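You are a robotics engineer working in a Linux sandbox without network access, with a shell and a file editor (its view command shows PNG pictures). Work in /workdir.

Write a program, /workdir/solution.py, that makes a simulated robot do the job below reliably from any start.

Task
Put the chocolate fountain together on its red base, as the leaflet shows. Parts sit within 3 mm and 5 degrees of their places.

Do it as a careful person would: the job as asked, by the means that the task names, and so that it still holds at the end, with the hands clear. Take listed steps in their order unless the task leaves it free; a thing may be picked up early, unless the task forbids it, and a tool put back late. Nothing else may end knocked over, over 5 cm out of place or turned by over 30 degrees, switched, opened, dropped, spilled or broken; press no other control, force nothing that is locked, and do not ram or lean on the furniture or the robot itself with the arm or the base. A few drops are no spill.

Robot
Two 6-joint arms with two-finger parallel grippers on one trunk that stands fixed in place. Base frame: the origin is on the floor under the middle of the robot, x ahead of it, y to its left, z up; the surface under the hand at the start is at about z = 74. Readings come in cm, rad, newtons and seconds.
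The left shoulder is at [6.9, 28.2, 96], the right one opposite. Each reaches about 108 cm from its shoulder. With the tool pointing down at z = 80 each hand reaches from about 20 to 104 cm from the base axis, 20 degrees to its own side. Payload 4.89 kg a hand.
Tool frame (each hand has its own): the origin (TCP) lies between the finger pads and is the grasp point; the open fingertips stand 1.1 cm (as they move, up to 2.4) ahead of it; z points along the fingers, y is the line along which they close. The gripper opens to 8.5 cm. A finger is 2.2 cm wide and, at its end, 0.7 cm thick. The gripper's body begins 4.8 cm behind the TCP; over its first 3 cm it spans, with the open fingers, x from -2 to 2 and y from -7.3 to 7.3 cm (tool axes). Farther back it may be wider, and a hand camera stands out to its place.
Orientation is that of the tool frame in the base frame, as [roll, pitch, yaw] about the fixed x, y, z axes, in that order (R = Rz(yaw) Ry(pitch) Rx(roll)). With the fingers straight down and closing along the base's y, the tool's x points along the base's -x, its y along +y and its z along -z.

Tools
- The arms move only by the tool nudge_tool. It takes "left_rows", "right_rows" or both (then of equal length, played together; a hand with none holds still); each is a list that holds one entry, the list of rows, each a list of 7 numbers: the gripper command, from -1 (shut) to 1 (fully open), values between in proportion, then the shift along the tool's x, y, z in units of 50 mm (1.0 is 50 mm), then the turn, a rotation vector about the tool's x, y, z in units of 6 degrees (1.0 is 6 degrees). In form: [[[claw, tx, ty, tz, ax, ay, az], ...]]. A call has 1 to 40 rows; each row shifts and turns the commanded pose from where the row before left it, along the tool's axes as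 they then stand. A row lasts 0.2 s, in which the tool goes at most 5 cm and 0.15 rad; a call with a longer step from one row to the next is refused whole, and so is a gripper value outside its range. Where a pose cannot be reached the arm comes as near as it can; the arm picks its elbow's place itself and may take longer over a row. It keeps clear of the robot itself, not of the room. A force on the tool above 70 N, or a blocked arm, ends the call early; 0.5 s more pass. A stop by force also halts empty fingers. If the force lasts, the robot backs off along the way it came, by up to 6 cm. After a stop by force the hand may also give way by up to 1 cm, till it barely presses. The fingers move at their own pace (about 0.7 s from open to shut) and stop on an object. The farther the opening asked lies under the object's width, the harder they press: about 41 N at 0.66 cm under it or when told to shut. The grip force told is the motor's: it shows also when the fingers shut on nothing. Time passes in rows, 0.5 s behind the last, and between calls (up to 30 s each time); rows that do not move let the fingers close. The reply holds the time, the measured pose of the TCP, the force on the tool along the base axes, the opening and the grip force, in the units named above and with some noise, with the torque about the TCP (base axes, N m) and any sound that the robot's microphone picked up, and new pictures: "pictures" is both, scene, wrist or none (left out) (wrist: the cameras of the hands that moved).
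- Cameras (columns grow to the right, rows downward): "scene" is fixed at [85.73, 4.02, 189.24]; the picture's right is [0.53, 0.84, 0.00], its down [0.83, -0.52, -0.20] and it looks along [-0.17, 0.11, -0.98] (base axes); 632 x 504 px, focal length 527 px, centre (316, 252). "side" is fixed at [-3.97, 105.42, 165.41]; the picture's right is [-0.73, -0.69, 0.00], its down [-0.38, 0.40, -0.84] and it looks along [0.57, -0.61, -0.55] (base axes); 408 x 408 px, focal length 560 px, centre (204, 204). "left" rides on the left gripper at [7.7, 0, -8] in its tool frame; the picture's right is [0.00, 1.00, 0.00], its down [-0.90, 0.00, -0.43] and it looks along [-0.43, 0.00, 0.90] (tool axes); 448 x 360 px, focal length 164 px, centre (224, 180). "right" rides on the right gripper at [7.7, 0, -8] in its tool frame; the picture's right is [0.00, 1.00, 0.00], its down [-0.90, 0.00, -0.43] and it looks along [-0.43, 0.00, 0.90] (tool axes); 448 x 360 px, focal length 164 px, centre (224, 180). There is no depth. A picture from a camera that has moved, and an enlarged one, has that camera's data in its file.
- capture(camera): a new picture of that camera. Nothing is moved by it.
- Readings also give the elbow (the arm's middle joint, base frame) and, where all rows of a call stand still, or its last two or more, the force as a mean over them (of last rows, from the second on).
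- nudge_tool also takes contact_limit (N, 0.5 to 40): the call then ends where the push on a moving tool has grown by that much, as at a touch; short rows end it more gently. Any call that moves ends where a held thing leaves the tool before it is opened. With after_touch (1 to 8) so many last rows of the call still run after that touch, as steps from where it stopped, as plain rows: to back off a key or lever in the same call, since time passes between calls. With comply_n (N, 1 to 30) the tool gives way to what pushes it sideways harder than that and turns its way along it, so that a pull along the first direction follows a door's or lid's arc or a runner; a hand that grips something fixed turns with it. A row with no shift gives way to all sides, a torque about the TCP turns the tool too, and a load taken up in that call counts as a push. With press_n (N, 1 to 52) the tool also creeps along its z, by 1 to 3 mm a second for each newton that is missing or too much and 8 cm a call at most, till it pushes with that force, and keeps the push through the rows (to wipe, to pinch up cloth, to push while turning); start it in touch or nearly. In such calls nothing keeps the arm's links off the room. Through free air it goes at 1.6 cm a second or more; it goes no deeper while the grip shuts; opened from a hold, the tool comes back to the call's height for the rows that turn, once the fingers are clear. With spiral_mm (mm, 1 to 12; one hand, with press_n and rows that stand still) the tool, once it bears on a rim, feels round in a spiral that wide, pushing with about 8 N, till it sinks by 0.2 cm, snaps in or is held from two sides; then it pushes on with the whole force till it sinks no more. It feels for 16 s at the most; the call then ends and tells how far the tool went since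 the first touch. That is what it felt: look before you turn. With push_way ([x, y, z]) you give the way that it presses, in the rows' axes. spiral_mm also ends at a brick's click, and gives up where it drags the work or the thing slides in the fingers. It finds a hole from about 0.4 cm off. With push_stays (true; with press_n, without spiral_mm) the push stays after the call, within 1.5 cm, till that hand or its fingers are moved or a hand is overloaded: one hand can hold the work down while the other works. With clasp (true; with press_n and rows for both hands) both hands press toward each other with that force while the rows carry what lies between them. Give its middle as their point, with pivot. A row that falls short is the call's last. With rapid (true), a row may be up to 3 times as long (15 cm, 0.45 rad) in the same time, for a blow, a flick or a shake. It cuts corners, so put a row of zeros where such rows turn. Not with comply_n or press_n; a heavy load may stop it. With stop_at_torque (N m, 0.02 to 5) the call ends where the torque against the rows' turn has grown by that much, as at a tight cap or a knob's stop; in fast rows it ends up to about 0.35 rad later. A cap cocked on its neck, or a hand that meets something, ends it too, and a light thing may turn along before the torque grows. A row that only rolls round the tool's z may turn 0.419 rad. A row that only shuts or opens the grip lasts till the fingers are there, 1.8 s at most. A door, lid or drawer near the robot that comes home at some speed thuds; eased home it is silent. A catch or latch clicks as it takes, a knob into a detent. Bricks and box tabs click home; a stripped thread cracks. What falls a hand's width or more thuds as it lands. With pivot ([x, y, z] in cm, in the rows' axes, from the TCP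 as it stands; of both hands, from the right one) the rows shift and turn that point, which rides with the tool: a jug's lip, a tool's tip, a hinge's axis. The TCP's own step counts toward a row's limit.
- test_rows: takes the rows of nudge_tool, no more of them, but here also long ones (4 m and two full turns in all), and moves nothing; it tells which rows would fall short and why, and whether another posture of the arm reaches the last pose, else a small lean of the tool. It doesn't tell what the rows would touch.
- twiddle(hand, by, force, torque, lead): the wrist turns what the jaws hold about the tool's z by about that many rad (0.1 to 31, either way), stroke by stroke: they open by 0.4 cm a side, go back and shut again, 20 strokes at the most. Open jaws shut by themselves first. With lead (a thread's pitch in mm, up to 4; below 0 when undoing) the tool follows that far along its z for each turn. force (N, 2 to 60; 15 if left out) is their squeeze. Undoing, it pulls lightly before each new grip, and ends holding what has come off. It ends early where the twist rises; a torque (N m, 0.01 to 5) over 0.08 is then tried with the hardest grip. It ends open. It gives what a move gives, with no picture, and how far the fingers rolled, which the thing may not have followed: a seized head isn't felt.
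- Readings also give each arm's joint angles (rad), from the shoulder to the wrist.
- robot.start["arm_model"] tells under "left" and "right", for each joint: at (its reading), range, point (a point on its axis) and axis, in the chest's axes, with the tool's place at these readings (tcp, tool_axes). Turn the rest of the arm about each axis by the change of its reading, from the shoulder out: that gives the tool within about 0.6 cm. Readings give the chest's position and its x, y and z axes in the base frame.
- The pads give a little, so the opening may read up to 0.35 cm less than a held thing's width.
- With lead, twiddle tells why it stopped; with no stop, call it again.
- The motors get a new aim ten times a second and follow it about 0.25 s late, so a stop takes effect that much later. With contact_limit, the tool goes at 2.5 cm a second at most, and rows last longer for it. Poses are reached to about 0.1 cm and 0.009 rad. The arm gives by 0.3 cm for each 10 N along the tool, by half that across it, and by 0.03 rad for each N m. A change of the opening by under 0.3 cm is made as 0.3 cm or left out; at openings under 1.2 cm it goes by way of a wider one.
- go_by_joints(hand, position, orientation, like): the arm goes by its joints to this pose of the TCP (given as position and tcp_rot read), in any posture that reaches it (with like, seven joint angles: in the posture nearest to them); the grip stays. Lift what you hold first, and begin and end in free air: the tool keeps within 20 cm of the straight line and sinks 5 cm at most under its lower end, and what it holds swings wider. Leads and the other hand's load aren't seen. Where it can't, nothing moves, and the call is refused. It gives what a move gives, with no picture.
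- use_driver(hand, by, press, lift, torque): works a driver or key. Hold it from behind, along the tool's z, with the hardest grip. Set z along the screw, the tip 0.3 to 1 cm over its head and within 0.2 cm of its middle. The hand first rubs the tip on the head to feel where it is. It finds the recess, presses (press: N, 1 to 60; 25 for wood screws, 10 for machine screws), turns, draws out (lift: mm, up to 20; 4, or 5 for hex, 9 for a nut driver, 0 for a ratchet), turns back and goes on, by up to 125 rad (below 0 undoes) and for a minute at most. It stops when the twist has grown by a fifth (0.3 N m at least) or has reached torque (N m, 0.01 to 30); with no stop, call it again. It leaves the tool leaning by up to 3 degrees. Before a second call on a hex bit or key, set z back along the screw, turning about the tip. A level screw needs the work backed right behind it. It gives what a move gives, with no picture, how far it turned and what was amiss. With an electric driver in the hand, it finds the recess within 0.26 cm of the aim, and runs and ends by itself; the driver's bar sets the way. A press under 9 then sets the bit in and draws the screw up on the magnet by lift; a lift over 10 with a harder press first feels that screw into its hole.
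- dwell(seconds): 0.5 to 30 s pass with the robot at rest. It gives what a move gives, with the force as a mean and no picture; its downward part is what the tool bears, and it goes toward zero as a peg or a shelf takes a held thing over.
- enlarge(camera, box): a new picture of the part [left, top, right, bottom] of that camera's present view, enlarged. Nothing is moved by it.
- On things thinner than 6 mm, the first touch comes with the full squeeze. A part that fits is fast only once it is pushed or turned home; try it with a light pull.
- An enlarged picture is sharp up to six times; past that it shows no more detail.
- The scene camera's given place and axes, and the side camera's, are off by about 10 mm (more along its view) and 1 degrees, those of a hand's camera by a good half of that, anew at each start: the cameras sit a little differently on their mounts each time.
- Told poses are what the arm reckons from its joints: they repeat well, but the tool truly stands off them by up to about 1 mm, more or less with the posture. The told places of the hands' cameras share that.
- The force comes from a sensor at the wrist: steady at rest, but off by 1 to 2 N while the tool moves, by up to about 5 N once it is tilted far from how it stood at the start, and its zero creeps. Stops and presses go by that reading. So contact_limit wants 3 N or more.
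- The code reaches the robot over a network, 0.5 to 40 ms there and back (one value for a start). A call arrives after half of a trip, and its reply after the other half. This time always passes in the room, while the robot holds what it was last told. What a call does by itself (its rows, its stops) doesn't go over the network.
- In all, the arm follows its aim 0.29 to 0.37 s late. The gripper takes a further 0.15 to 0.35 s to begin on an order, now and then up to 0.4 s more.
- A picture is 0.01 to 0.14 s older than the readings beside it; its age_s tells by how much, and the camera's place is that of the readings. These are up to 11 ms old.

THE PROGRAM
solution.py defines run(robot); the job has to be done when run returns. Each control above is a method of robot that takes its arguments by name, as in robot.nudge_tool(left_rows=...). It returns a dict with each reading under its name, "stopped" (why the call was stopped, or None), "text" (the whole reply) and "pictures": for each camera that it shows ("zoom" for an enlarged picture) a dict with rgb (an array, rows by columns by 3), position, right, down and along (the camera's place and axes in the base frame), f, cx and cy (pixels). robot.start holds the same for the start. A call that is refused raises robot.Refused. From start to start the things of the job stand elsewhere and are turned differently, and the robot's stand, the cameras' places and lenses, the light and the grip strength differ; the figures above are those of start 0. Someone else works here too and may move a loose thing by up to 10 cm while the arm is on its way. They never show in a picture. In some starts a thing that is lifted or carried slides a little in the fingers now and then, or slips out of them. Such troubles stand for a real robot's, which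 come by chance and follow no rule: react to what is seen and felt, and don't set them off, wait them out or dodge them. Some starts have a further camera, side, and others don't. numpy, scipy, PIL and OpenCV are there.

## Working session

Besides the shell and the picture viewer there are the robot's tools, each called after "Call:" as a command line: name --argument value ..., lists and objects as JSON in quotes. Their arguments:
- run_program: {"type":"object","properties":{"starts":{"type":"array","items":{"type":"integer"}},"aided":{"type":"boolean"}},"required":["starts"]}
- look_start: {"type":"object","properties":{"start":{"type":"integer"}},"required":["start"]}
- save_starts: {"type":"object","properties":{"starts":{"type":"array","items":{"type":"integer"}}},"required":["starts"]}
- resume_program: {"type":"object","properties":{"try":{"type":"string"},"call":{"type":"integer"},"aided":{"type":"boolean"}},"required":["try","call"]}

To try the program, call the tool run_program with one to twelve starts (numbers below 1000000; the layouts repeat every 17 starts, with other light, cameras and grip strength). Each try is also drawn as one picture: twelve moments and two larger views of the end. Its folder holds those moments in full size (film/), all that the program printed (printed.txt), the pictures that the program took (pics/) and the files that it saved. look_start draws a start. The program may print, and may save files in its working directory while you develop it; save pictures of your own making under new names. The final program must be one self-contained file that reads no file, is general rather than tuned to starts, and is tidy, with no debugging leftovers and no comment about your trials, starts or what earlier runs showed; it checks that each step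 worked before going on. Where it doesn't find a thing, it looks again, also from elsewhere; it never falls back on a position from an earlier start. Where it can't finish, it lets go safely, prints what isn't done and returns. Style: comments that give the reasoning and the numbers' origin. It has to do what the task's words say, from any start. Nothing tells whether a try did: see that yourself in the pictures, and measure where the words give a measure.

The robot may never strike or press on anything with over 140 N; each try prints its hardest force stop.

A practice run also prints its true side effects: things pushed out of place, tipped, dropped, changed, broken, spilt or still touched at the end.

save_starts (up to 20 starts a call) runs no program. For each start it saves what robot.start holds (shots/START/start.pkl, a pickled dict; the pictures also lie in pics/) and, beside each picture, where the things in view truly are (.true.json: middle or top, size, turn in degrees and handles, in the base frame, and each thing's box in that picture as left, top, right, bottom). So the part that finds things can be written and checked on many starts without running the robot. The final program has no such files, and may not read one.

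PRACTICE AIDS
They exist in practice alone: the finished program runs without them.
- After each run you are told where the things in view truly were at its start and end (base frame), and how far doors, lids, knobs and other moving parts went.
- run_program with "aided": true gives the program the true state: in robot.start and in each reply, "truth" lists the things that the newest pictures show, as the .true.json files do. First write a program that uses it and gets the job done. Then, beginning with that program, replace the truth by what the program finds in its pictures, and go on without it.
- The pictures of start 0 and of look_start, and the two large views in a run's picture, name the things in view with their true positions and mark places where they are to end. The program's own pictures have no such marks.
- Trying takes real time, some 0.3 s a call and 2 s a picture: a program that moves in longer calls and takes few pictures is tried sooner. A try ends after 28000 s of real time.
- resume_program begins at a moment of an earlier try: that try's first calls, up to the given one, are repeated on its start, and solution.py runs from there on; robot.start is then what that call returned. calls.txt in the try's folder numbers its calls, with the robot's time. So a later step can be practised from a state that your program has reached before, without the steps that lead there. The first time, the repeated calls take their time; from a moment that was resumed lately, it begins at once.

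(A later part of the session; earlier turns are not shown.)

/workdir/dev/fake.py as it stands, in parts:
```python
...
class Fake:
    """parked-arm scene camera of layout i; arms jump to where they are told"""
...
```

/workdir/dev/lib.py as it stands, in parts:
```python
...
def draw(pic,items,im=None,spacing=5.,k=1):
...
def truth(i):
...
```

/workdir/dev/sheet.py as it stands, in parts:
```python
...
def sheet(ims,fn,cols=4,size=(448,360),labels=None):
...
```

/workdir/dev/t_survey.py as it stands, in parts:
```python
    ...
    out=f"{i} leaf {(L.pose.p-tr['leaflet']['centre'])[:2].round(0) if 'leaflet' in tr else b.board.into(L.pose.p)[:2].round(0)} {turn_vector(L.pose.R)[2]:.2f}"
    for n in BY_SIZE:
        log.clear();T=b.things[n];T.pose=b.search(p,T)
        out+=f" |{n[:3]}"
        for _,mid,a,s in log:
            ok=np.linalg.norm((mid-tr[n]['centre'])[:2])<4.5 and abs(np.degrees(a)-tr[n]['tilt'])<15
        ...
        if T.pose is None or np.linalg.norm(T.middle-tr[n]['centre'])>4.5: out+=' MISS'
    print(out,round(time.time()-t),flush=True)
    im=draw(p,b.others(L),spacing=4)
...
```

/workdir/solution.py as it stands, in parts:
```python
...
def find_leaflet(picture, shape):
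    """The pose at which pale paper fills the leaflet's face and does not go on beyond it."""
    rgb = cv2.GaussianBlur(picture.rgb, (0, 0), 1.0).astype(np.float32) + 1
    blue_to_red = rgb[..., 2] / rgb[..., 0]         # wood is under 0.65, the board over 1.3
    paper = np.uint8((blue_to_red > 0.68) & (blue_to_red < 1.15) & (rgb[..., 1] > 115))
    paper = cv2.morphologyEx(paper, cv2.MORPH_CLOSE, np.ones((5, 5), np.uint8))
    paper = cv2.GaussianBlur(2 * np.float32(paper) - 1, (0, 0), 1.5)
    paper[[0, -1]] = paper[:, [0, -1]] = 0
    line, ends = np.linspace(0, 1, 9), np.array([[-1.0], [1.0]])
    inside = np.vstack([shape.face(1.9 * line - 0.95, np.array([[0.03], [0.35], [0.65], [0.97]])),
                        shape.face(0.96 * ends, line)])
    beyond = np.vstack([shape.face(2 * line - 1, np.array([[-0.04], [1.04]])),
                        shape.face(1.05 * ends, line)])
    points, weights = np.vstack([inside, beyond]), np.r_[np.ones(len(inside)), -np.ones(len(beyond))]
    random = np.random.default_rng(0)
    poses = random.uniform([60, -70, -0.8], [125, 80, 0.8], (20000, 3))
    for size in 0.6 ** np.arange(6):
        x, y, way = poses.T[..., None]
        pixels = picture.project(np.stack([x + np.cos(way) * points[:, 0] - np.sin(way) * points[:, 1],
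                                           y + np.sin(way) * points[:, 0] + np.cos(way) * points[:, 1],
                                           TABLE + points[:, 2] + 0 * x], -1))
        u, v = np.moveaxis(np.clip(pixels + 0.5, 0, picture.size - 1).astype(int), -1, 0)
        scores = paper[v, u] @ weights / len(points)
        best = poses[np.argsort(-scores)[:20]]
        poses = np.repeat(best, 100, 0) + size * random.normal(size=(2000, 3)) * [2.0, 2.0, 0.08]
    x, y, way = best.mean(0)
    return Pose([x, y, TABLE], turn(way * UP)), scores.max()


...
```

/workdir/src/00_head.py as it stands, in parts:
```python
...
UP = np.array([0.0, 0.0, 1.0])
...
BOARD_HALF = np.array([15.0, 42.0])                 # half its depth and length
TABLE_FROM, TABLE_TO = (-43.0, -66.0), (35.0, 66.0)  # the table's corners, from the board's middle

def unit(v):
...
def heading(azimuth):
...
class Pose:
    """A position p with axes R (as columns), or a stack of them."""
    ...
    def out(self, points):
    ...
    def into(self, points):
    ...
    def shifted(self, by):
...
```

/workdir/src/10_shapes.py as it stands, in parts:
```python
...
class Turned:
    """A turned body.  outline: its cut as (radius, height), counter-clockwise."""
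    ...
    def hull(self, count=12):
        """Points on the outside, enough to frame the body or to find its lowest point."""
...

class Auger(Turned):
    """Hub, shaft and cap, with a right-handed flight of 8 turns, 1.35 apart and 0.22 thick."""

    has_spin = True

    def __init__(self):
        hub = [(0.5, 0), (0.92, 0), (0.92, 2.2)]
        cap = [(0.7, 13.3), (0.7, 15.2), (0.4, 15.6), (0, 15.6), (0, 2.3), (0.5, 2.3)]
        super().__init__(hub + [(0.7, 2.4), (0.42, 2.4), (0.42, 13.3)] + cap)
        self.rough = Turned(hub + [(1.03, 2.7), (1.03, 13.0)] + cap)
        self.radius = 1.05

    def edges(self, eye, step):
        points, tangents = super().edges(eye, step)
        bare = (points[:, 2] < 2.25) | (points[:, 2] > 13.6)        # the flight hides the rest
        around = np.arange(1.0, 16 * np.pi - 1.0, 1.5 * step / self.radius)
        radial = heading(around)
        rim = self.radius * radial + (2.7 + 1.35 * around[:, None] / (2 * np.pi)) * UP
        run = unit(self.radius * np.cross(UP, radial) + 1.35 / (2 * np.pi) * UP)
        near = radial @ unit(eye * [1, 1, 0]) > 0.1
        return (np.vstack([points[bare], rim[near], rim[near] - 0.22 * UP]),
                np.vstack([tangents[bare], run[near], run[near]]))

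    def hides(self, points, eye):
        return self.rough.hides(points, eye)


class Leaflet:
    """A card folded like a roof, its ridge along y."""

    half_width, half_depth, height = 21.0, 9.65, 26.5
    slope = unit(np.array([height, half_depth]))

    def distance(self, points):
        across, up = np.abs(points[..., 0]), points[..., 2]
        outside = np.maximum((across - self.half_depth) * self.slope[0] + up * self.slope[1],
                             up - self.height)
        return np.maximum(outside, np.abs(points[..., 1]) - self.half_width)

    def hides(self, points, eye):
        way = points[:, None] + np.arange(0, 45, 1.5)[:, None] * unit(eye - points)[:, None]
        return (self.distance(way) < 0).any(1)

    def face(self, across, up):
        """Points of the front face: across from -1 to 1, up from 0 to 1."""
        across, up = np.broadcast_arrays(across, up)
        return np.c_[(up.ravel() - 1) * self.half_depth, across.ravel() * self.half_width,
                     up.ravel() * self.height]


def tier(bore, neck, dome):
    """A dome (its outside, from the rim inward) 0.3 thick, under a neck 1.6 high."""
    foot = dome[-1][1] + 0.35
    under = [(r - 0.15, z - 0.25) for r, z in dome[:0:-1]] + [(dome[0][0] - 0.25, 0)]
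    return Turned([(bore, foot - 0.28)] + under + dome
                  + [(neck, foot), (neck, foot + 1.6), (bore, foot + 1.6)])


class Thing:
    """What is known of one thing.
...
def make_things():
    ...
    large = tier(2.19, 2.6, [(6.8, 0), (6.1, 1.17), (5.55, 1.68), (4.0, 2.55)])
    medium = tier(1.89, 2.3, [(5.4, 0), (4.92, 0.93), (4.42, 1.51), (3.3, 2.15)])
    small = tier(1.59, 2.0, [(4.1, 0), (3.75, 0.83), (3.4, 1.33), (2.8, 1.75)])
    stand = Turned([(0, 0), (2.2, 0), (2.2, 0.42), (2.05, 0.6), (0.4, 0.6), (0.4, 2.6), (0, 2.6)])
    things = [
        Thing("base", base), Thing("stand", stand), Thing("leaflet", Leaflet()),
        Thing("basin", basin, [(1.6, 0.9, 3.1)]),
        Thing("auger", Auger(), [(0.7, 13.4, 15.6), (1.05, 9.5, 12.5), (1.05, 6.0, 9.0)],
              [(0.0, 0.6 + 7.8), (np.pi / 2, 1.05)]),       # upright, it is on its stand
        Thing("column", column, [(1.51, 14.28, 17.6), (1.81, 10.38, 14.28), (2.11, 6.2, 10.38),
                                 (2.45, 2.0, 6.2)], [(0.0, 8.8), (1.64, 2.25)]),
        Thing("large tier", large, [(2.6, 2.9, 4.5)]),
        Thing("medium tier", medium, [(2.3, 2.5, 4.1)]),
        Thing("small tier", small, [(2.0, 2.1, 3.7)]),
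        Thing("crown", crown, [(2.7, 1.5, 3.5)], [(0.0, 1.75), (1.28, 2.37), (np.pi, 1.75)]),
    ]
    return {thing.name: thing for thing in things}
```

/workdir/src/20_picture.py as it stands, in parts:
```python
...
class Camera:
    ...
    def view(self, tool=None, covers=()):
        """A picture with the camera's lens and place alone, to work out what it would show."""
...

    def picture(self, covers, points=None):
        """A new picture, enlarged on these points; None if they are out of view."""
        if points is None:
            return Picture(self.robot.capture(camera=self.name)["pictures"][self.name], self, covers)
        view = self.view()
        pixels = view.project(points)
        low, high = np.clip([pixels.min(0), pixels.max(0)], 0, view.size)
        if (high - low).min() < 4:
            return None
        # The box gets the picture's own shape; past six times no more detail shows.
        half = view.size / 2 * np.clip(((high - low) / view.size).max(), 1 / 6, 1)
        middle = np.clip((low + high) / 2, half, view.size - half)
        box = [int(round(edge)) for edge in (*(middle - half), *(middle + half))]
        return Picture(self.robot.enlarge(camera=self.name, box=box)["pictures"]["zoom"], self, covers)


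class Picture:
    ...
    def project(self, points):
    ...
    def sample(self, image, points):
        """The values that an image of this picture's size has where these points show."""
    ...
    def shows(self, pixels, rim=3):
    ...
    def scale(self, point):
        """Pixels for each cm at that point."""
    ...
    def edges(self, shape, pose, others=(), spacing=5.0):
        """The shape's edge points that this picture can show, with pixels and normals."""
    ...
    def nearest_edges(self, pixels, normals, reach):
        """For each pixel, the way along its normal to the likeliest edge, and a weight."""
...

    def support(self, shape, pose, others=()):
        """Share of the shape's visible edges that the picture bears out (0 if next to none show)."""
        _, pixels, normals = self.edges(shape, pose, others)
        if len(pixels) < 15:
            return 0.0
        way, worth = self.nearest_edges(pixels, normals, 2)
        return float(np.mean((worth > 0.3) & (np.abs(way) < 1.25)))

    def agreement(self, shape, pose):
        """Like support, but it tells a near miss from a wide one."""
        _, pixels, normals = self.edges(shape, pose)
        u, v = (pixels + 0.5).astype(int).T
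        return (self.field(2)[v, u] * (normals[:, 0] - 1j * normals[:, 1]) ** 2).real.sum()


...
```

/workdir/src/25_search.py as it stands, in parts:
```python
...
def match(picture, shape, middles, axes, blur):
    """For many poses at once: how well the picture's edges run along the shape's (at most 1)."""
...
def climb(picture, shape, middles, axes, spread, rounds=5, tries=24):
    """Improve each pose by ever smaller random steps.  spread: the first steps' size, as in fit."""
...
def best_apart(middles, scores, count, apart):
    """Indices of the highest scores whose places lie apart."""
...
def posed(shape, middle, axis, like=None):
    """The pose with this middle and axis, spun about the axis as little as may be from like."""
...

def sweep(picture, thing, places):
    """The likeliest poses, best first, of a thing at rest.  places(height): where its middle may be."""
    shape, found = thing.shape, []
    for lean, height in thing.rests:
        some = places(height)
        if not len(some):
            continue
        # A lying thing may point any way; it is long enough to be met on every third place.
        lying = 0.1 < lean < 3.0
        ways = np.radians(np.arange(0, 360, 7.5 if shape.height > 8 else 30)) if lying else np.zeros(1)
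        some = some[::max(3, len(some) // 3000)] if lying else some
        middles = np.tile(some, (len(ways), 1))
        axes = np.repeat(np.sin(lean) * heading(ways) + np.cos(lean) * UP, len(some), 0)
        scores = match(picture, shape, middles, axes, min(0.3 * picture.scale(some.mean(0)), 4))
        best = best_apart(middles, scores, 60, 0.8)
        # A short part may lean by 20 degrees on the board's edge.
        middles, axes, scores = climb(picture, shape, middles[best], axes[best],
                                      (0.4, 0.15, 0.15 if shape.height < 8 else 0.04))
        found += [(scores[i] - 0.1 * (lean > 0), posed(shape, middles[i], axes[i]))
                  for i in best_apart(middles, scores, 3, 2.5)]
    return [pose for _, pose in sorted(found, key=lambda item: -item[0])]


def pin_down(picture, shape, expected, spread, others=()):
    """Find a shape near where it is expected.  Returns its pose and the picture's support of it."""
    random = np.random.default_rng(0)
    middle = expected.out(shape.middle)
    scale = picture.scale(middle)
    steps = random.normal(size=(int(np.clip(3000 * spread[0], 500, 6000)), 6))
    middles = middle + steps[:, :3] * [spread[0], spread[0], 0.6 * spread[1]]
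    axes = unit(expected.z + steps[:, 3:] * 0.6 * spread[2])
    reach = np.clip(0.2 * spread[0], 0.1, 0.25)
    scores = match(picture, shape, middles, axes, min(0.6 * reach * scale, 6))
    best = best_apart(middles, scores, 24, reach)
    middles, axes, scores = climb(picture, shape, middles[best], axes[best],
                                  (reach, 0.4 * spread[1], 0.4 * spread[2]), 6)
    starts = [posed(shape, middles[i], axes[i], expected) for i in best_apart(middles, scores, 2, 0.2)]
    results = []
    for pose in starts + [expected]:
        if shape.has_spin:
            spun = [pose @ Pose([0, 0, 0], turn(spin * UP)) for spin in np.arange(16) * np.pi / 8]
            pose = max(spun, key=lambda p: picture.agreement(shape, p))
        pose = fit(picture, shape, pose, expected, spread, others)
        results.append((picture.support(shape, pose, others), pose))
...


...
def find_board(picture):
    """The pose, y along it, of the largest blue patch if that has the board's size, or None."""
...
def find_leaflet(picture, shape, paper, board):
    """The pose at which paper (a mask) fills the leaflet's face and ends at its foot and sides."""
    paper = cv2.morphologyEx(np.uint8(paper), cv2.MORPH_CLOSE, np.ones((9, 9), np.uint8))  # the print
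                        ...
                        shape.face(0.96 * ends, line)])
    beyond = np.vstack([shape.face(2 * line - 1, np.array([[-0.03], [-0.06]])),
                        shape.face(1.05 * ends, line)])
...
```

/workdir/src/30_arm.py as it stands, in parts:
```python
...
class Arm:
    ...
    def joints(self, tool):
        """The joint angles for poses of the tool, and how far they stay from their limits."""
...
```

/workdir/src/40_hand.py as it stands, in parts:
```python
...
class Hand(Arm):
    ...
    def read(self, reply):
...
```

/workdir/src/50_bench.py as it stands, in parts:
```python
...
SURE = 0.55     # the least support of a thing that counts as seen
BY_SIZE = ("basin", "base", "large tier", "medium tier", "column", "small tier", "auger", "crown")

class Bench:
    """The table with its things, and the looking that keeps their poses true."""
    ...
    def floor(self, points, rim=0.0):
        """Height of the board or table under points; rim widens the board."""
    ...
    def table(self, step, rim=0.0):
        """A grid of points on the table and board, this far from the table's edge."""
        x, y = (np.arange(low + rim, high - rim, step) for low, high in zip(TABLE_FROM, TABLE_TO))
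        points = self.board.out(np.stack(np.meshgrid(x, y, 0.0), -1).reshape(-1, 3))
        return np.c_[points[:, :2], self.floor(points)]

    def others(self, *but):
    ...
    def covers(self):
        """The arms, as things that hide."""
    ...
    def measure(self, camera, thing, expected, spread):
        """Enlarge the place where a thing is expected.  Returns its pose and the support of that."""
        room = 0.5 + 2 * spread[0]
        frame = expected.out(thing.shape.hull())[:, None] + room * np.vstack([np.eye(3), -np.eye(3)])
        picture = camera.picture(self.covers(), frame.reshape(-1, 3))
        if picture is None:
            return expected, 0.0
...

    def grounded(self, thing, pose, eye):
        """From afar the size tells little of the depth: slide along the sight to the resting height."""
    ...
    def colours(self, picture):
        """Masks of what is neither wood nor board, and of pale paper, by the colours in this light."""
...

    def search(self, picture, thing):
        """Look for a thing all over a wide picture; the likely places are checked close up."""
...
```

View /workdir/pics/a.png

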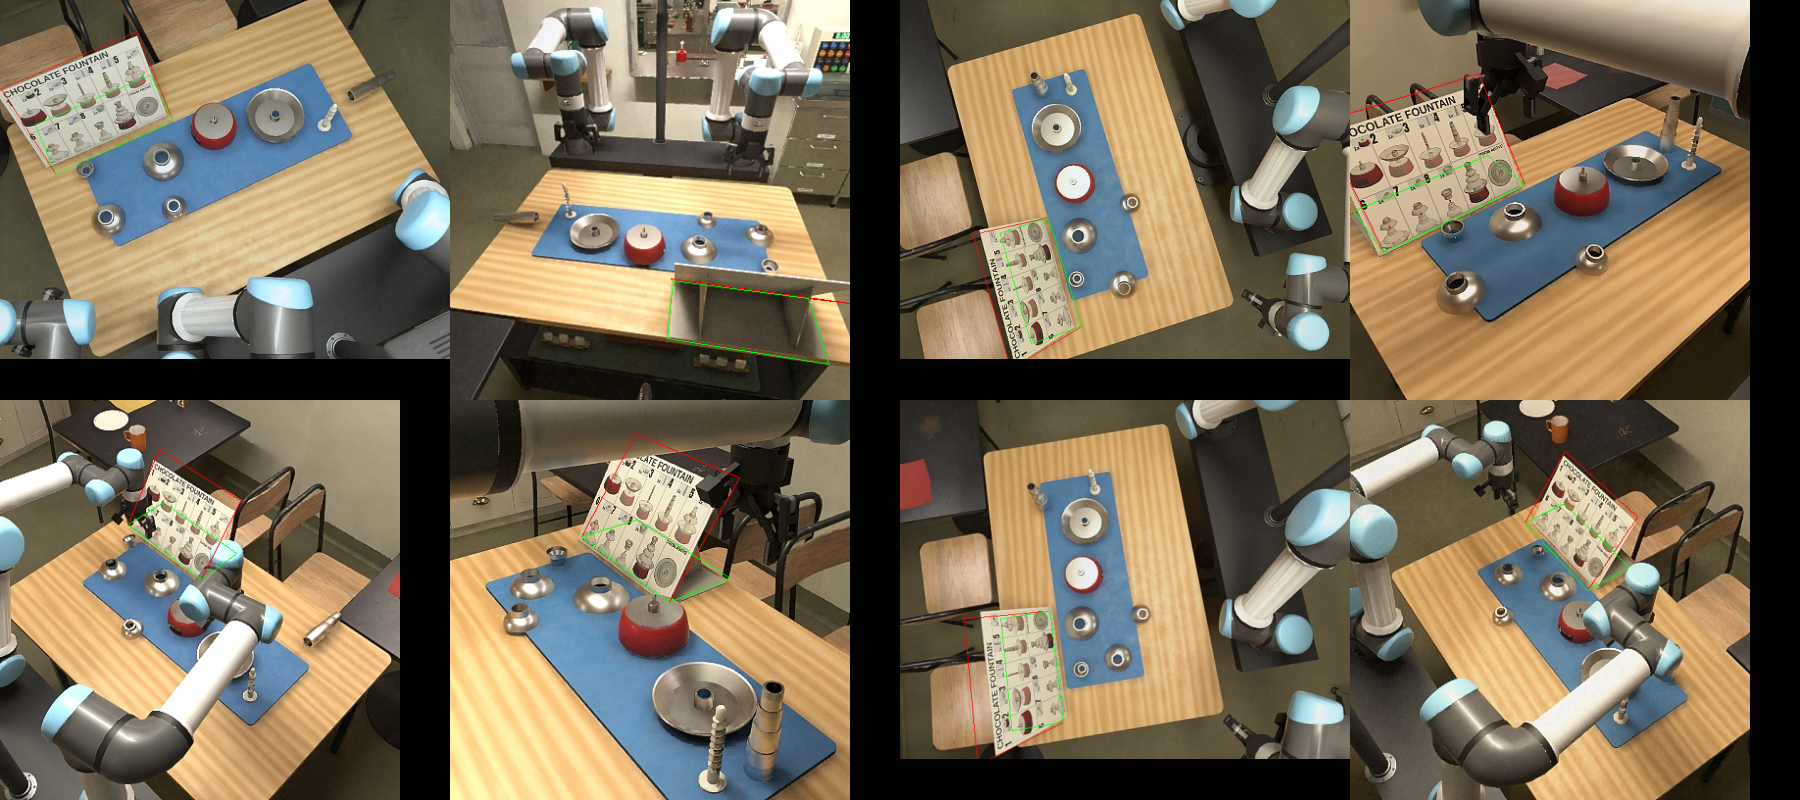

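```bash
cd /workdir && python3 - <<'E'
s=open('src/10_shapes.py').read()
a=s.index("class Leaflet:");b=s.index("def tier(")
s=s[:a]+'''class Leaflet:
    """A card that leans back, toward x, on a flat foot; y runs along its lower edge."""

    half_width, half_depth, height, lean = 21.0, 9.65, 26.5, np.radians(30)

    def distance(self, points):
        x, y, z = np.moveaxis(points, -1, 0)
        before = z * np.sin(self.lean) - (x + self.half_depth) * np.cos(self.lean)
        return np.maximum.reduce([before, x - self.half_depth, np.abs(y) - self.half_width,
                                  z - self.height])

    def hides(self, points, eye):
        way = points[:, None] + np.arange(0, 45, 1.5)[:, None] * unit(eye - points)[:, None]
        return (self.distance(way) < 0.5).any(1)

    def face(self, across, up):
        """Points of the printed face: across from -1 to 1, up from 0 to 1."""
        across, up = (np.ravel(share) for share in np.broadcast_arrays(across, up))
        return np.c_[up * self.height * np.tan(self.lean) - self.half_depth,
                     across * self.half_width, up * self.height]


'''+s[b:]
open('src/10_shapes.py','w').write(s)

s=open('src/25_search.py').read()
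a=s.index("def sweep(");b=s.index("def pin_down(")
s=s[:a]+'''def sweep(picture, thing, spots):
    """The likeliest (score, pose) of a thing at rest whose middle is seen before one of the spots."""
    shape, found = thing.shape, []
    sights = (spots - picture.pose.p) / (spots - picture.pose.p)[:, 2:]
    for lean, height in thing.rests:
        middles, ways = spots + height * sights, np.zeros(1)
        if 0.1 < lean < 3.0:
            # A lying thing may point any way; it is long enough to be met on every other spot.
            ways = np.radians(np.arange(0, 360, 7.5 if shape.height > 8 else 30))
            middles = middles[::max(2, len(middles) // 500)]
        axes = np.repeat(np.sin(lean) * heading(ways) + np.cos(lean) * UP, len(middles), 0)
        middles = np.tile(middles, (len(ways), 1))
        scores = match(picture, shape, middles, axes, min(0.2 * picture.scale(spots[0]), 5))
        best = best_apart(middles, scores, 24, 0.7)
        # A short part may lean by 20 degrees on the board's edge.
        middles, axes, scores = climb(picture, shape, middles[best], axes[best],
                                      (0.3, 0.4, 0.15 if shape.height < 8 else 0.04))
        found += [(scores[i] - 0.1 * (lean > 0), posed(shape, middles[i], axes[i]))
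                  for i in best_apart(middles, scores, 2, 2.5)]
    return found


'''+s[b:]
s=s.replace('''    beyond = np.vstack([shape.face(2 * line - 1, np.array([[-0.03], [-0.06]])),''','''    beyond = np.vstack([shape.face(2 * line - 1, np.array([[-0.04], [1.04]])),''').replace("fills the leaflet's face and ends at its foot and sides.","fills the leaflet's face and goes no farther.")
open('src/25_search.py','w').write(s)

s=open('src/50_bench.py').read()
s=s.replace('''        points = self.board.out(np.stack(np.meshgrid(x, y, 0.0), -1).reshape(-1, 3))
        return np.c_[points[:, :2], self.floor(points)]''','''        points = self.board.out(np.stack(np.meshgrid(x, y, 0.0), -1)[:, :, 0])
        return np.dstack([points[..., :2], self.floor(points)])''')
s=s.replace('''        room = 0.5 + 2 * spread[0]
        frame = expected.out(thing.shape.hull())[:, None] + room * np.vstack([np.eye(3), -np.eye(3)])
        picture = camera.picture(self.covers(), frame.reshape(-1, 3))
''','''        picture = camera.picture(self.covers(), expected.out(thing.shape.hull()), 0.5 + 2 * spread[0])
''')
a=s.index("    def search(self")
s=s[:a]+'''    def search(self, picture, things):
        """Look for these things, the largest first, at every foreign patch in a wide picture."""
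        def unexplained(spots, covers):
            for shape, pose in covers:
                spots = spots[~shape.hides(pose.into(spots), pose.into(picture.pose.p))]
            return spots

        # Thin lines of mixed colour, as along the board's edge, are no things.
        foreign = cv2.morphologyEx(np.uint8(self.colours(picture)[0]), cv2.MORPH_OPEN,
                                   np.ones((3, 3), np.uint8))
        grid = self.table(0.5, 2.0)
        marked = picture.shows(picture.project(grid)) & (picture.sample(foreign, grid) > 0)
        for shape, pose in self.others() + picture.covers:
            marked[marked] = ~shape.hides(pose.into(grid[marked]), pose.into(picture.pose.p))
        marked = cv2.morphologyEx(np.uint8(marked), cv2.MORPH_OPEN, np.ones((2, 2), np.uint8))
        # Fill in the bores, and the sides that mirror the wood.
        marked = cv2.dilate(marked, np.ones((3, 3), np.uint8))
        marked = cv2.morphologyEx(marked, cv2.MORPH_CLOSE, cv2.getStructuringElement(2, (7, 7)))
        count, labels = cv2.connectedComponents(marked)
        patches = [grid[labels == label] for label in range(1, count)]
        patches = sorted((spots for spots in patches if len(spots) > 30), key=len)[-14:]
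        patches = [(picture.camera.picture(picture.covers, spots, 3.0), spots) for spots in patches]
        for thing in things:
            guesses = [guess for close_up, spots in patches if close_up and len(spots) > 15
                       for guess in sweep(close_up, thing, spots)]
            most = SURE
            for _, guess in sorted(guesses, key=lambda guess: -guess[0])[:5]:
                pose, support = self.measure(picture.camera, thing, guess, (0.5, 1.2, 0.1))
                if support > most:
                    thing.pose, most = self.grounded(thing, pose, picture.pose.p), support
                if support > 0.7:
                    break
            if thing.pose:
                patches = [(close_up, unexplained(spots, [(thing.shape, thing.pose)]))
                           for close_up, spots in patches]
'''
open('src/50_bench.py','w').write(s)
s=open('src/20_picture.py').read()
s=s.replace('''    def picture(self, covers, points=None):
        """A new picture, enlarged on these points; None if they are out of view."""''','''    def picture(self, covers, points=None, room=0.0):
        """A new picture, enlarged on these points and some room round them; None if out of view."""''')
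s=s.replace('''        pixels = view.project(points)
        low''','''        pixels = view.project(np.vstack([points + room * way for way in (*np.eye(3), *-np.eye(3))]))
        low''')
open('src/20_picture.py','w').write(s)
s=open('dev/t_survey.py').read()
s=s.replace('''    for n in BY_SIZE:
        log.clear();T=b.things[n];T.pose=b.search(p,T)
''','''    log.clear();b.search(p,[b.things[n] for n in BY_SIZE])
    for n in BY_SIZE:
        T=b.things[n]
''').replace("for _,mid,a,s in log:","for _,mid,a,s in [l for l in log if l[0]==n]:").replace("round(time.time()-t),","round(time.time()-t),f.n,")
open('dev/t_survey.py','w').write(s)
E
cd dev && python3 t_survey.py
```

```text
0 leaf [26. 30.] -0.01 |bas 87 |bas 72 |lar 79 |med 74 |col 83 |sma 97 |aug 67 x50 x22 x28 x11 |cro 88 18 22
1 leaf [28. 25.] 0.03 |bas 80 |bas 87 |lar 98 |med 98 |col 86 |sma 98 |aug 50 x52 x20 x11 x15 MISS |cro x28 82 16 23
2 leaf [3. 1.] -0.02 |bas 77 |bas 84 |lar 99 |med 93 |col x40 63 x34 x41 x21 |sma 97 |aug 66 x21 x20 x14 x28 |cro 92 18 26
3 leaf [28. 30.] 0.04 |bas 80 |bas 46 x44 x26 65 x12 |lar 99 |med 96 |col x53 x25 64 x32 x25 |sma 96 |aug x54 67 x17 x17 x70 MISS |cro 88 14 28
4 leaf [ 2. -1.] -0.04 |bas 79 |bas 93 |lar 97 |med 96 |col 82 |sma 95 |aug x77 MISS |cro 88 13 18
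5 leaf [-0. -1.] 0.02 |bas 79 |bas 73 |lar 87 |med 90 |col x47 x41 70 x41 x50 |sma 94 |aug 64 x37 62 x40 x34 |cro 88 14 25
6 leaf [0. 0.] -0.03 |bas 79 |bas 85 |lar 99 |med 99 |col 85 |sma 93 |aug 70 x25 x19 x19 x17 |cro 92 14 24
7 leaf [29. 33.] -0.05 |bas 73 |bas 81 |lar 80 |med 89 |col x44 81 |sma 97 |aug x70 MISS |cro 86 9 17
8 leaf [28. 25.] 0.00 |bas 74 |bas 80 |lar 96 |med 97 |col 83 |sma 82 |aug 67 x19 x19 x19 x18 |cro 84 16 24
9 leaf [29. 24.] -0.02 |bas 74 |bas 85 |lar 98 |med 99 |col 83 |sma 94 |aug 67 63 x35 x34 x37 |cro 94 14 21
10 leaf [-1. -2.] 0.00 |bas 80 |bas 87 |lar 97 |med 95 |col 75 |sma 93 |aug 61 62 x61 x62 x26 MISS |cro 89 12 22
11 leaf [-0.  3.] -0.01 |bas 74 |bas 82 |lar 97 |med 98 |col 74 |sma 98 |aug 66 x20 x44 x11 x12 |cro 93 17 22
12 leaf [25. 28.] -0.02 |bas 80 |bas 81 |lar 99 |med 96 |col 82 |sma 93 |aug 72 |cro 88 13 18
13 leaf [-1. -3.] 0.01 |bas 72 |bas 88 |lar 97 |med 95 |col 86 |sma 89 |aug 70 x44 x20 x73 MISS |cro 96 14 24
14 leaf [ 2. -2.] -0.00 |bas 90 |bas 84 |lar 91 |med 94 |col x47 x44 x27 x27 x31 MISS |sma 85 |aug x56 70 x23 x20 x22 |cro 89 13 25
15 leaf [-2.  1.] 0.03 |bas 77 |bas 71 |lar 97 |med 95 |col x35 x29 x29 x40 x21 MISS |sma 95 |aug 77 |cro 86 12 20
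16 leaf [29. 28.] 0.02 |bas 74 |bas 83 |lar 95 |med 94 |col 73 |sma 81 |aug 63 x10 x16 x9 x12 |cro 86 16 23
```

```bash
cd /workdir/dev && cat > t_col.py <<'E'
from fake import *
ims=[]
for i in (2,3,5,11,14,15):
    f=Fake(i);b=Bench(f);tr=truth(i)
    for h in b.hands: h.q=h.joints(h.rest)[0]
    p=b.scene.picture(b.covers());b.board=find_board(p);L=b.things['leaflet']
    L.pose=find_leaflet(p,L.shape,b.colours(p)[1],b.board)
    log=[];_s=globals().setdefault('_s0',sweep)
    def sw(pic,th,spots):
        r=_s(pic,th,spots)
        if np.linalg.norm(spots.mean(0)-tr['column']['centre'])<9: log.append((pic,spots,r))
        return r
    import lib;lib.sweep=sw
    b.search(p,[b.things['column']])
    for pic,spots,r in log[:1]:
        im=pic.rgb.copy();ims.append(im.copy())
        for u in pic.project(spots): cv2.circle(im,tuple(u.astype(int)),1,(0,0,255),-1)
        print(i,len(log),[(round(s,2),(po.out([0,0,8.8])-tr['column']['centre']).round(1).tolist(),po.z.round(1).tolist()) for s,po in r[2:]])
        ims.append(draw(pic,[(b.things['column'].shape,r[2][1])],im))
sheet(ims,'../pics/a.png',4,(474,378))
E
python3 t_col.py
```

```text
2 1 [(np.float64(0.51), [2.3, 0.5, -0.2], [0.1, -1.0, -0.1]), (np.float64(0.2), [-32.1, 4.8, -0.2], [-1.0, 0.1, -0.1])]
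5 1 [(np.float64(0.54), [0.2, -1.7, 0.1], [1.0, 0.0, -0.0]), (np.float64(0.2), [-5.6, -0.4, 0.9], [1.0, -0.0, -0.0])]
11 1 [(np.float64(0.51), [0.4, 3.0, -0.4], [1.0, -0.0, -0.1]), (np.float64(0.17), [-2.4, 3.2, -0.2], [1.0, -0.0, -0.1])]
15 1 [(np.float64(0.23), [-2.4, 1.6, 0.8], [-1.0, -0.1, -0.1]), (np.float64(0.22), [-7.3, 0.4, 0.4], [1.0, -0.0, -0.2])]
```

View /workdir/pics/a.png

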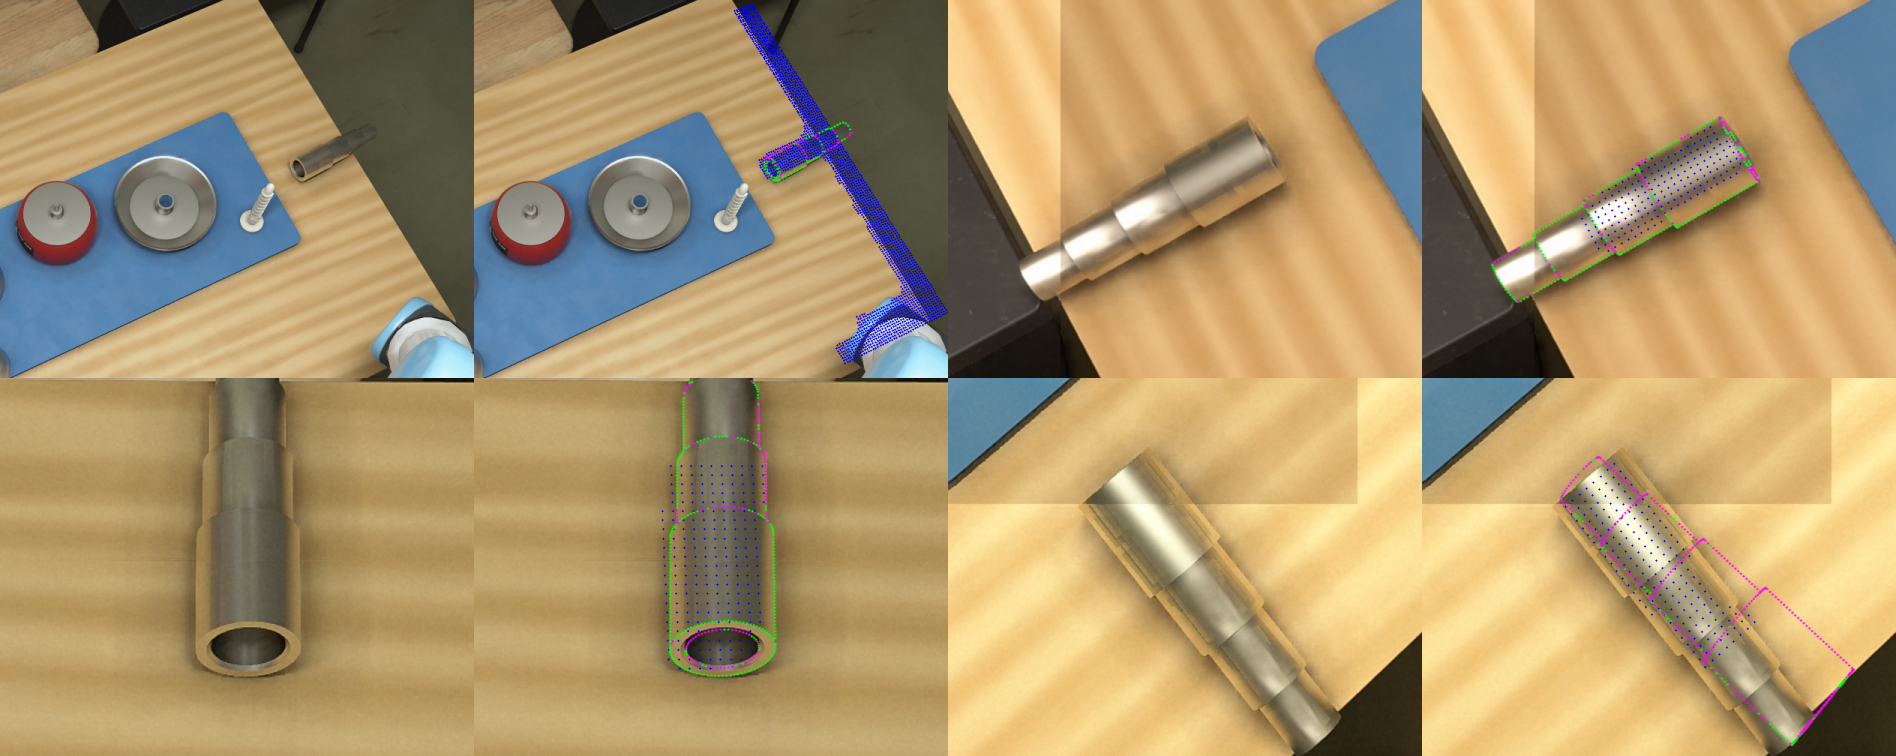

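```bash
cd /workdir && python3 - <<'E'
s=open('src/00_head.py').read()
s=s.replace("(-43.0, -66.0), (35.0, 66.0)","(-42.0, -60.0), (38.0, 60.0)")
open('src/00_head.py','w').write(s)
s=open('src/25_search.py').read()
s=s.replace('''            # A lying thing may point any way; it is long enough to be met on every other spot.
            ways = np.radians(np.arange(0, 360, 7.5 if shape.height > 8 else 30))
            middles = middles[::max(2, len(middles) // 500)]
''','''            ways = np.radians(np.arange(0, 360, 5 if shape.height > 8 else 30))     # it lies
            middles = middles[::len(middles) // 600 + 1]
''').replace("best = best_apart(middles, scores, 24, 0.7)","best = best_apart(middles + 4 * axes, scores, 24 if len(ways) == 1 else 60, 0.7)")
open('src/25_search.py','w').write(s)
s=open('src/50_bench.py').read()
s=s.replace('''"column", "small tier", "auger", "crown")''','''"small tier", "column", "crown", "stand",
           "auger")''')
s=s.replace("picture.covers, spots, 3.0)","picture.covers, spots, 5.0)")
s=s.replace('''            most = SURE
''','''            stand = self.things["stand"].pose
            if thing.name == "auger" and stand:
                guesses.append((1.0, stand.shifted(0.6 * UP)))
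            most = SURE
''').replace("if support > 0.7:","if support > SURE + 0.07:")
open('src/50_bench.py','w').write(s)
s=open('src/20_picture.py').read()
a=s.index("    def support(");b=s.index("    def agreement(")
s=s[:a]+'''    def support(self, shape, pose, others=()):
        """Share of the shape's visible edges that the picture bears out; less if few of them show."""
        _, pixels, normals = self.edges(shape, pose, others)
        if len(pixels) == 0:
            return 0.0
        way, worth = self.nearest_edges(pixels, normals, 2)
        return ((worth > 0.3) & (np.abs(way) < 1.25)).sum() / max(len(pixels), 60)

'''+s[b:]
open('src/20_picture.py','w').write(s)
s=open('dev/t_survey.py').read()
s=s.replace("tr=truth(i)","tr=truth(i);tr['stand']={'centre':np.array(tr['auger']['centre'])-[0,0,7.1],'tilt':0}")
open('dev/t_survey.py','w').write(s)
E
cd dev && python3 t_survey.py
```

```text
0 leaf [26. 30.] -0.01 |bas 88 |bas 72 |lar 79 |med 74 |sma 97 |col 83 |cro 87 |sta x57 50 x35 x18 x25 MISS |aug x40 67 12 22
1 leaf [28. 25.] 0.04 |bas 79 |bas 87 |lar 98 |med 98 |sma 98 |col 86 |cro x24 82 |sta x28 x18 61 x30 x26 |aug 63 12 23
2 leaf [3. 1.] -0.02 |bas 78 |bas 84 |lar 99 |med 93 |sma 97 |col x40 65 |cro 92 |sta x5 x22 x25 x45 x37 MISS |aug 64 12 24
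3 leaf [28. 30.] 0.04 |bas 80 |bas 46 x44 x26 65 |lar 99 |med 96 |sma 96 |col 61 x41 x27 x38 x45 |cro 88 |sta x33 x15 56 x18 x32 |aug 68 11 27
4 leaf [ 2. -1.] -0.04 |bas 79 |bas 94 |lar 97 |med 96 |sma 95 |col 82 |cro 88 |sta x27 x44 46 x20 x25 MISS |aug 68 12 21
5 leaf [-0. -1.] 0.02 |bas 79 |bas 74 |lar 87 |med 90 |sma 94 |col x47 x41 70 |cro 88 |sta x34 x45 x31 x38 x40 MISS |aug 62 11 22
6 leaf [0. 0.] -0.03 |bas 79 |bas 85 |lar 98 |med 99 |sma 93 |col 85 |cro 92 |sta x43 x10 x22 x35 x38 MISS |aug 53 x20 x13 x17 x18 MISS 21 27
7 leaf [29. 34.] -0.05 |bas 73 |bas 81 |lar 79 |med 89 |sma 97 |col x54 81 |cro 87 |sta x33 44 x12 x39 x37 MISS |aug x76 MISS 13 22
8 leaf [28. 25.] 0.00 |bas 74 |bas 80 |lar 95 |med 99 |sma 82 |col 83 |cro x46 x22 84 |sta x41 x24 x5 x30 x32 MISS |aug 69 15 25
9 leaf [29. 24.] -0.02 |bas 74 |bas 86 |lar 98 |med 99 |sma 94 |col 83 |cro 94 |sta 60 x10 x31 x3 x24 |aug 68 8 20
10 leaf [-1. -2.] 0.01 |bas 80 |bas 87 |lar 97 |med 95 |sma 94 |col 75 |cro 89 |sta x2 x34 43 x17 x36 MISS |aug 59 x64 MISS 8 22
11 leaf [-0.  3.] -0.01 |bas 73 |bas 83 |lar 97 |med 98 |sma 98 |col 74 |cro 93 |sta x10 x30 x12 x50 x21 MISS |aug 66 11 21
12 leaf [25. 28.] -0.02 |bas 79 |bas 81 |lar 99 |med 97 |sma 93 |col 82 |cro 88 |sta 47 x12 x38 x13 x30 MISS |aug 74 9 21
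13 leaf [-1. -3.] 0.00 |bas 72 |bas 87 |lar 97 |med 95 |sma 89 |col 86 |cro 96 |sta x32 x20 x34 45 x28 MISS |aug 70 10 24
14 leaf [ 2. -2.] -0.00 |bas 91 |bas 84 |lar 91 |med 94 |sma 85 |col x46 x44 64 |cro 89 |sta x22 x35 x13 59 x23 |aug 56 x52 57 x24 x20 9 27
15 leaf [-2.  0.] 0.03 |bas 77 |bas 71 |lar 97 |med 95 |sma 95 |col 81 |cro 86 |sta x48 x50 55 x35 x25 |aug 77 7 19
16 leaf [29. 28.] 0.03 |bas 74 |bas 84 |lar 95 |med 94 |sma 81 |col 73 |cro 86 |sta x10 x25 40 x33 x43 MISS |aug 63 10 23
```

```bash
cd /workdir && python3 - <<'E'
s=open('src/10_shapes.py').read()
a=s.index("class Auger(");b=s.index("class Leaflet:")
s=s[:a]+'''class Auger(Turned):
    """Hub, shaft and cap, with a right-handed flight of 8 turns, 1.35 apart and 0.22 thick."""

    has_spin = True

    def __init__(self, on_stand=False):
        self.foot = 0.6 * on_stand
        start = [(0, 0), (2.2, 0), (2.2, 0.42), (2.05, 0.6)] if on_stand else [(0, 2.3), (0.5, 2.3), (0.5, 0)]

        def outline(middle):
            return np.vstack([start, np.add([(0.92, 0), (0.92, 2.2), *middle, (0.7, 13.3), (0.7, 15.2),
                                             (0.4, 15.6), (0, 15.6)], [0, self.foot])])

        super().__init__(outline([(0.7, 2.4), (0.42, 2.4), (0.42, 13.3)]))
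        self.rough = Turned(outline([(1.03, 2.7), (1.03, 13.0)]))
        self.radius = self.rough.radius

    def edges(self, eye, step):
        points, tangents = super().edges(eye, step)
        bare = np.abs(points[:, 2] - self.foot - 7.9) > 5.65        # the flight hides the rest
        around = np.arange(1.0, 16 * np.pi - 1.0, 1.5 * step)
        radial = heading(around)
        rim = 1.05 * radial + (self.foot + 2.7 + 1.35 * around[:, None] / (2 * np.pi)) * UP
        run = unit(1.05 * np.cross(UP, radial) + 1.35 / (2 * np.pi) * UP)
        near = radial @ unit(eye * [1, 1, 0]) > 0.1
        return (np.vstack([points[bare], rim[near], rim[near] - 0.22 * UP]),
                np.vstack([tangents[bare], run[near], run[near]]))

    def hides(self, points, eye):
        return self.rough.hides(points, eye)


'''+s[b:]
s=s.replace('''              [(0.0, 0.6 + 7.8), (np.pi / 2, 1.05)]),       # upright, it is on its stand''','''              [(0.0, 7.8), (np.pi / 2, 1.05)]),''')
open('src/10_shapes.py','w').write(s)
s=open('src/50_bench.py').read()
s=s.replace('''"small tier", "column", "crown", "stand",
           "auger")''','''"small tier", "column", "crown", "auger")''')
a=s.index("        for thing in things:\n            guesses")
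s=s[:a]+'''        auger, stand = self.things["auger"], self.things["stand"]
        for thing in things:
            if thing is auger:
                # The thin auger is told best by the white disc that it stands on.
                both = self.identify(patches, Thing("auger on its stand", Auger(on_stand=True)))
                if both:
                    stand.pose, auger.pose = both, both.shifted(0.6 * UP)
            thing.pose = thing.pose or self.identify(patches, thing)
            if thing.pose:
                patches = [(close_up, unexplained(spots, [(thing.shape, thing.pose)]))
                           for close_up, spots in patches]

    def identify(self, patches, thing):
        """The pose of the thing in one of these (close-up, spots), checked in a picture of its own."""
        guesses = [(score, guess, close_up) for close_up, spots in patches if close_up and len(spots) > 15
                   for score, guess in sweep(close_up, thing, spots)]
        best, most = None, SURE
        for _, guess, close_up in sorted(guesses, key=lambda guess: -guess[0])[:6]:
            pose, support = self.measure(close_up.camera, thing, guess, (0.5, 1.2, 0.1))
            if support > most:
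                best, most = self.grounded(thing, pose, close_up.pose.p), support
            if support > SURE + 0.07:
                break
        return best
'''
open('src/50_bench.py','w').write(s)
s=open('dev/t_survey.py').read()
s=s.replace("if l[0]==n]","if l[0][:len(n)]==n]")
open('dev/t_survey.py','w').write(s)
E
cd dev && python3 t_survey.py | cut -d'|' -f1,3,7-
```

```text
0 leaf [26. 30.] -0.01 |bas 72 |col 83 |cro 87 |aug 63 7 16
1 leaf [28. 25.] 0.04 |bas 87 |col 86 |cro x24 82 |aug 61 x35 x15 x16 x13 x21 10 23
2 leaf [3. 1.] -0.02 |bas 84 |col x40 65 |cro 92 |aug 65 8 19
3 leaf [28. 30.] 0.04 |bas 46 x44 x26 65 |col 61 x41 x27 x38 x45 x25 |cro 88 |aug 71 8 23
4 leaf [ 2. -1.] -0.04 |bas 94 |col 82 |cro 88 |aug 62 x54 x29 x25 x15 x45 9 21
5 leaf [-0. -1.] 0.02 |bas 74 |col x47 x41 70 |cro 88 |aug 60 63 7 18
6 leaf [0. 0.] -0.03 |bas 85 |col 85 |cro 92 |aug 64 8 18
7 leaf [29. 34.] -0.05 |bas 81 |col x54 81 |cro 87 |aug 59 x54 x68 MISS 8 19
8 leaf [28. 25.] 0.00 |bas 80 |col 83 |cro x46 x22 84 |aug 64 8 20
9 leaf [29. 24.] -0.02 |bas 86 |col 83 |cro 94 |aug 70 6 15
10 leaf [-1. -2.] 0.01 |bas 87 |col 75 |cro 89 |aug 58 x14 x50 x7 x13 56 8 21
11 leaf [-0.  3.] -0.01 |bas 83 |col 74 |cro 93 |aug 63 6 16
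12 leaf [25. 28.] -0.02 |bas 81 |col 82 |cro 88 |aug 64 6 16
13 leaf [-1. -3.] 0.00 |bas 87 |col 86 |cro 96 |aug 63 7 19
14 leaf [ 2. -2.] -0.00 |bas 84 |col x46 x44 64 |cro 89 |aug 66 6 18
15 leaf [-2.  0.] 0.03 |bas 71 |col 81 |cro 86 |aug 74 6 14
16 leaf [29. 28.] 0.03 |bas 84 |col 73 |cro 86 |aug 61 x19 x8 x18 x11 x7 11 23
```

```bash
cd /workdir/dev && cat > t_aug.py <<'E'
from fake import *
import lib
ims=[]
for i in (7,10,6):
    f=Fake(i);b=Bench(f);tr=truth(i)
    for h in b.hands: h.q=h.joints(h.rest)[0]
    p=b.scene.picture(b.covers());b.board=find_board(p);L=b.things['leaflet']
    L.pose=find_leaflet(p,L.shape,b.colours(p)[1],b.board)
    b.search(p,[b.things[n] for n in BY_SIZE[:-1]])
    log=[];_s=globals().setdefault('_s0',pin_down)
    def pd(pic,shape,e,sp,o):
        r=_s(pic,shape,e,sp,o);log.append((pic,shape,r));return r
    lib.pin_down=pd
    b.search(p,[b.things['auger']]);lib.pin_down=_s
    for pic,sh,r in log[:3 if i==7 else 1]: ims.append(draw(pic,[(sh,r[0])]))
S=pickle.load(open('../runs/003_start0/shots.pkl','rb'));M,P=pickle.load(open('cal1.pkl','rb'))
A=Auger(True);k=0
for s in S:
    if 'auger' in s['tag'] and s['cam']!='scene' and k<3:
        pic=Picture(s,type('C',(),{'mount':Pose(*M[s['cam']])}));po,su=pin_down(pic,A,Pose([64,-25,75]),(.3,.3,.02));print(su,po.p);ims.append(draw(pic,[(A,po)],k=2));k+=1
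sheet(ims,'../pics/a.png',4,(500,400))
E
python3 t_aug.py
```

```text
0.7142857142857143 [ 64.030213   -24.95276642  74.90965333]
0.7371273712737128 [ 64.01947752 -24.98852779  74.91089928]
0.6619718309859155 [ 63.95075288 -24.91369196  74.95350644]
```

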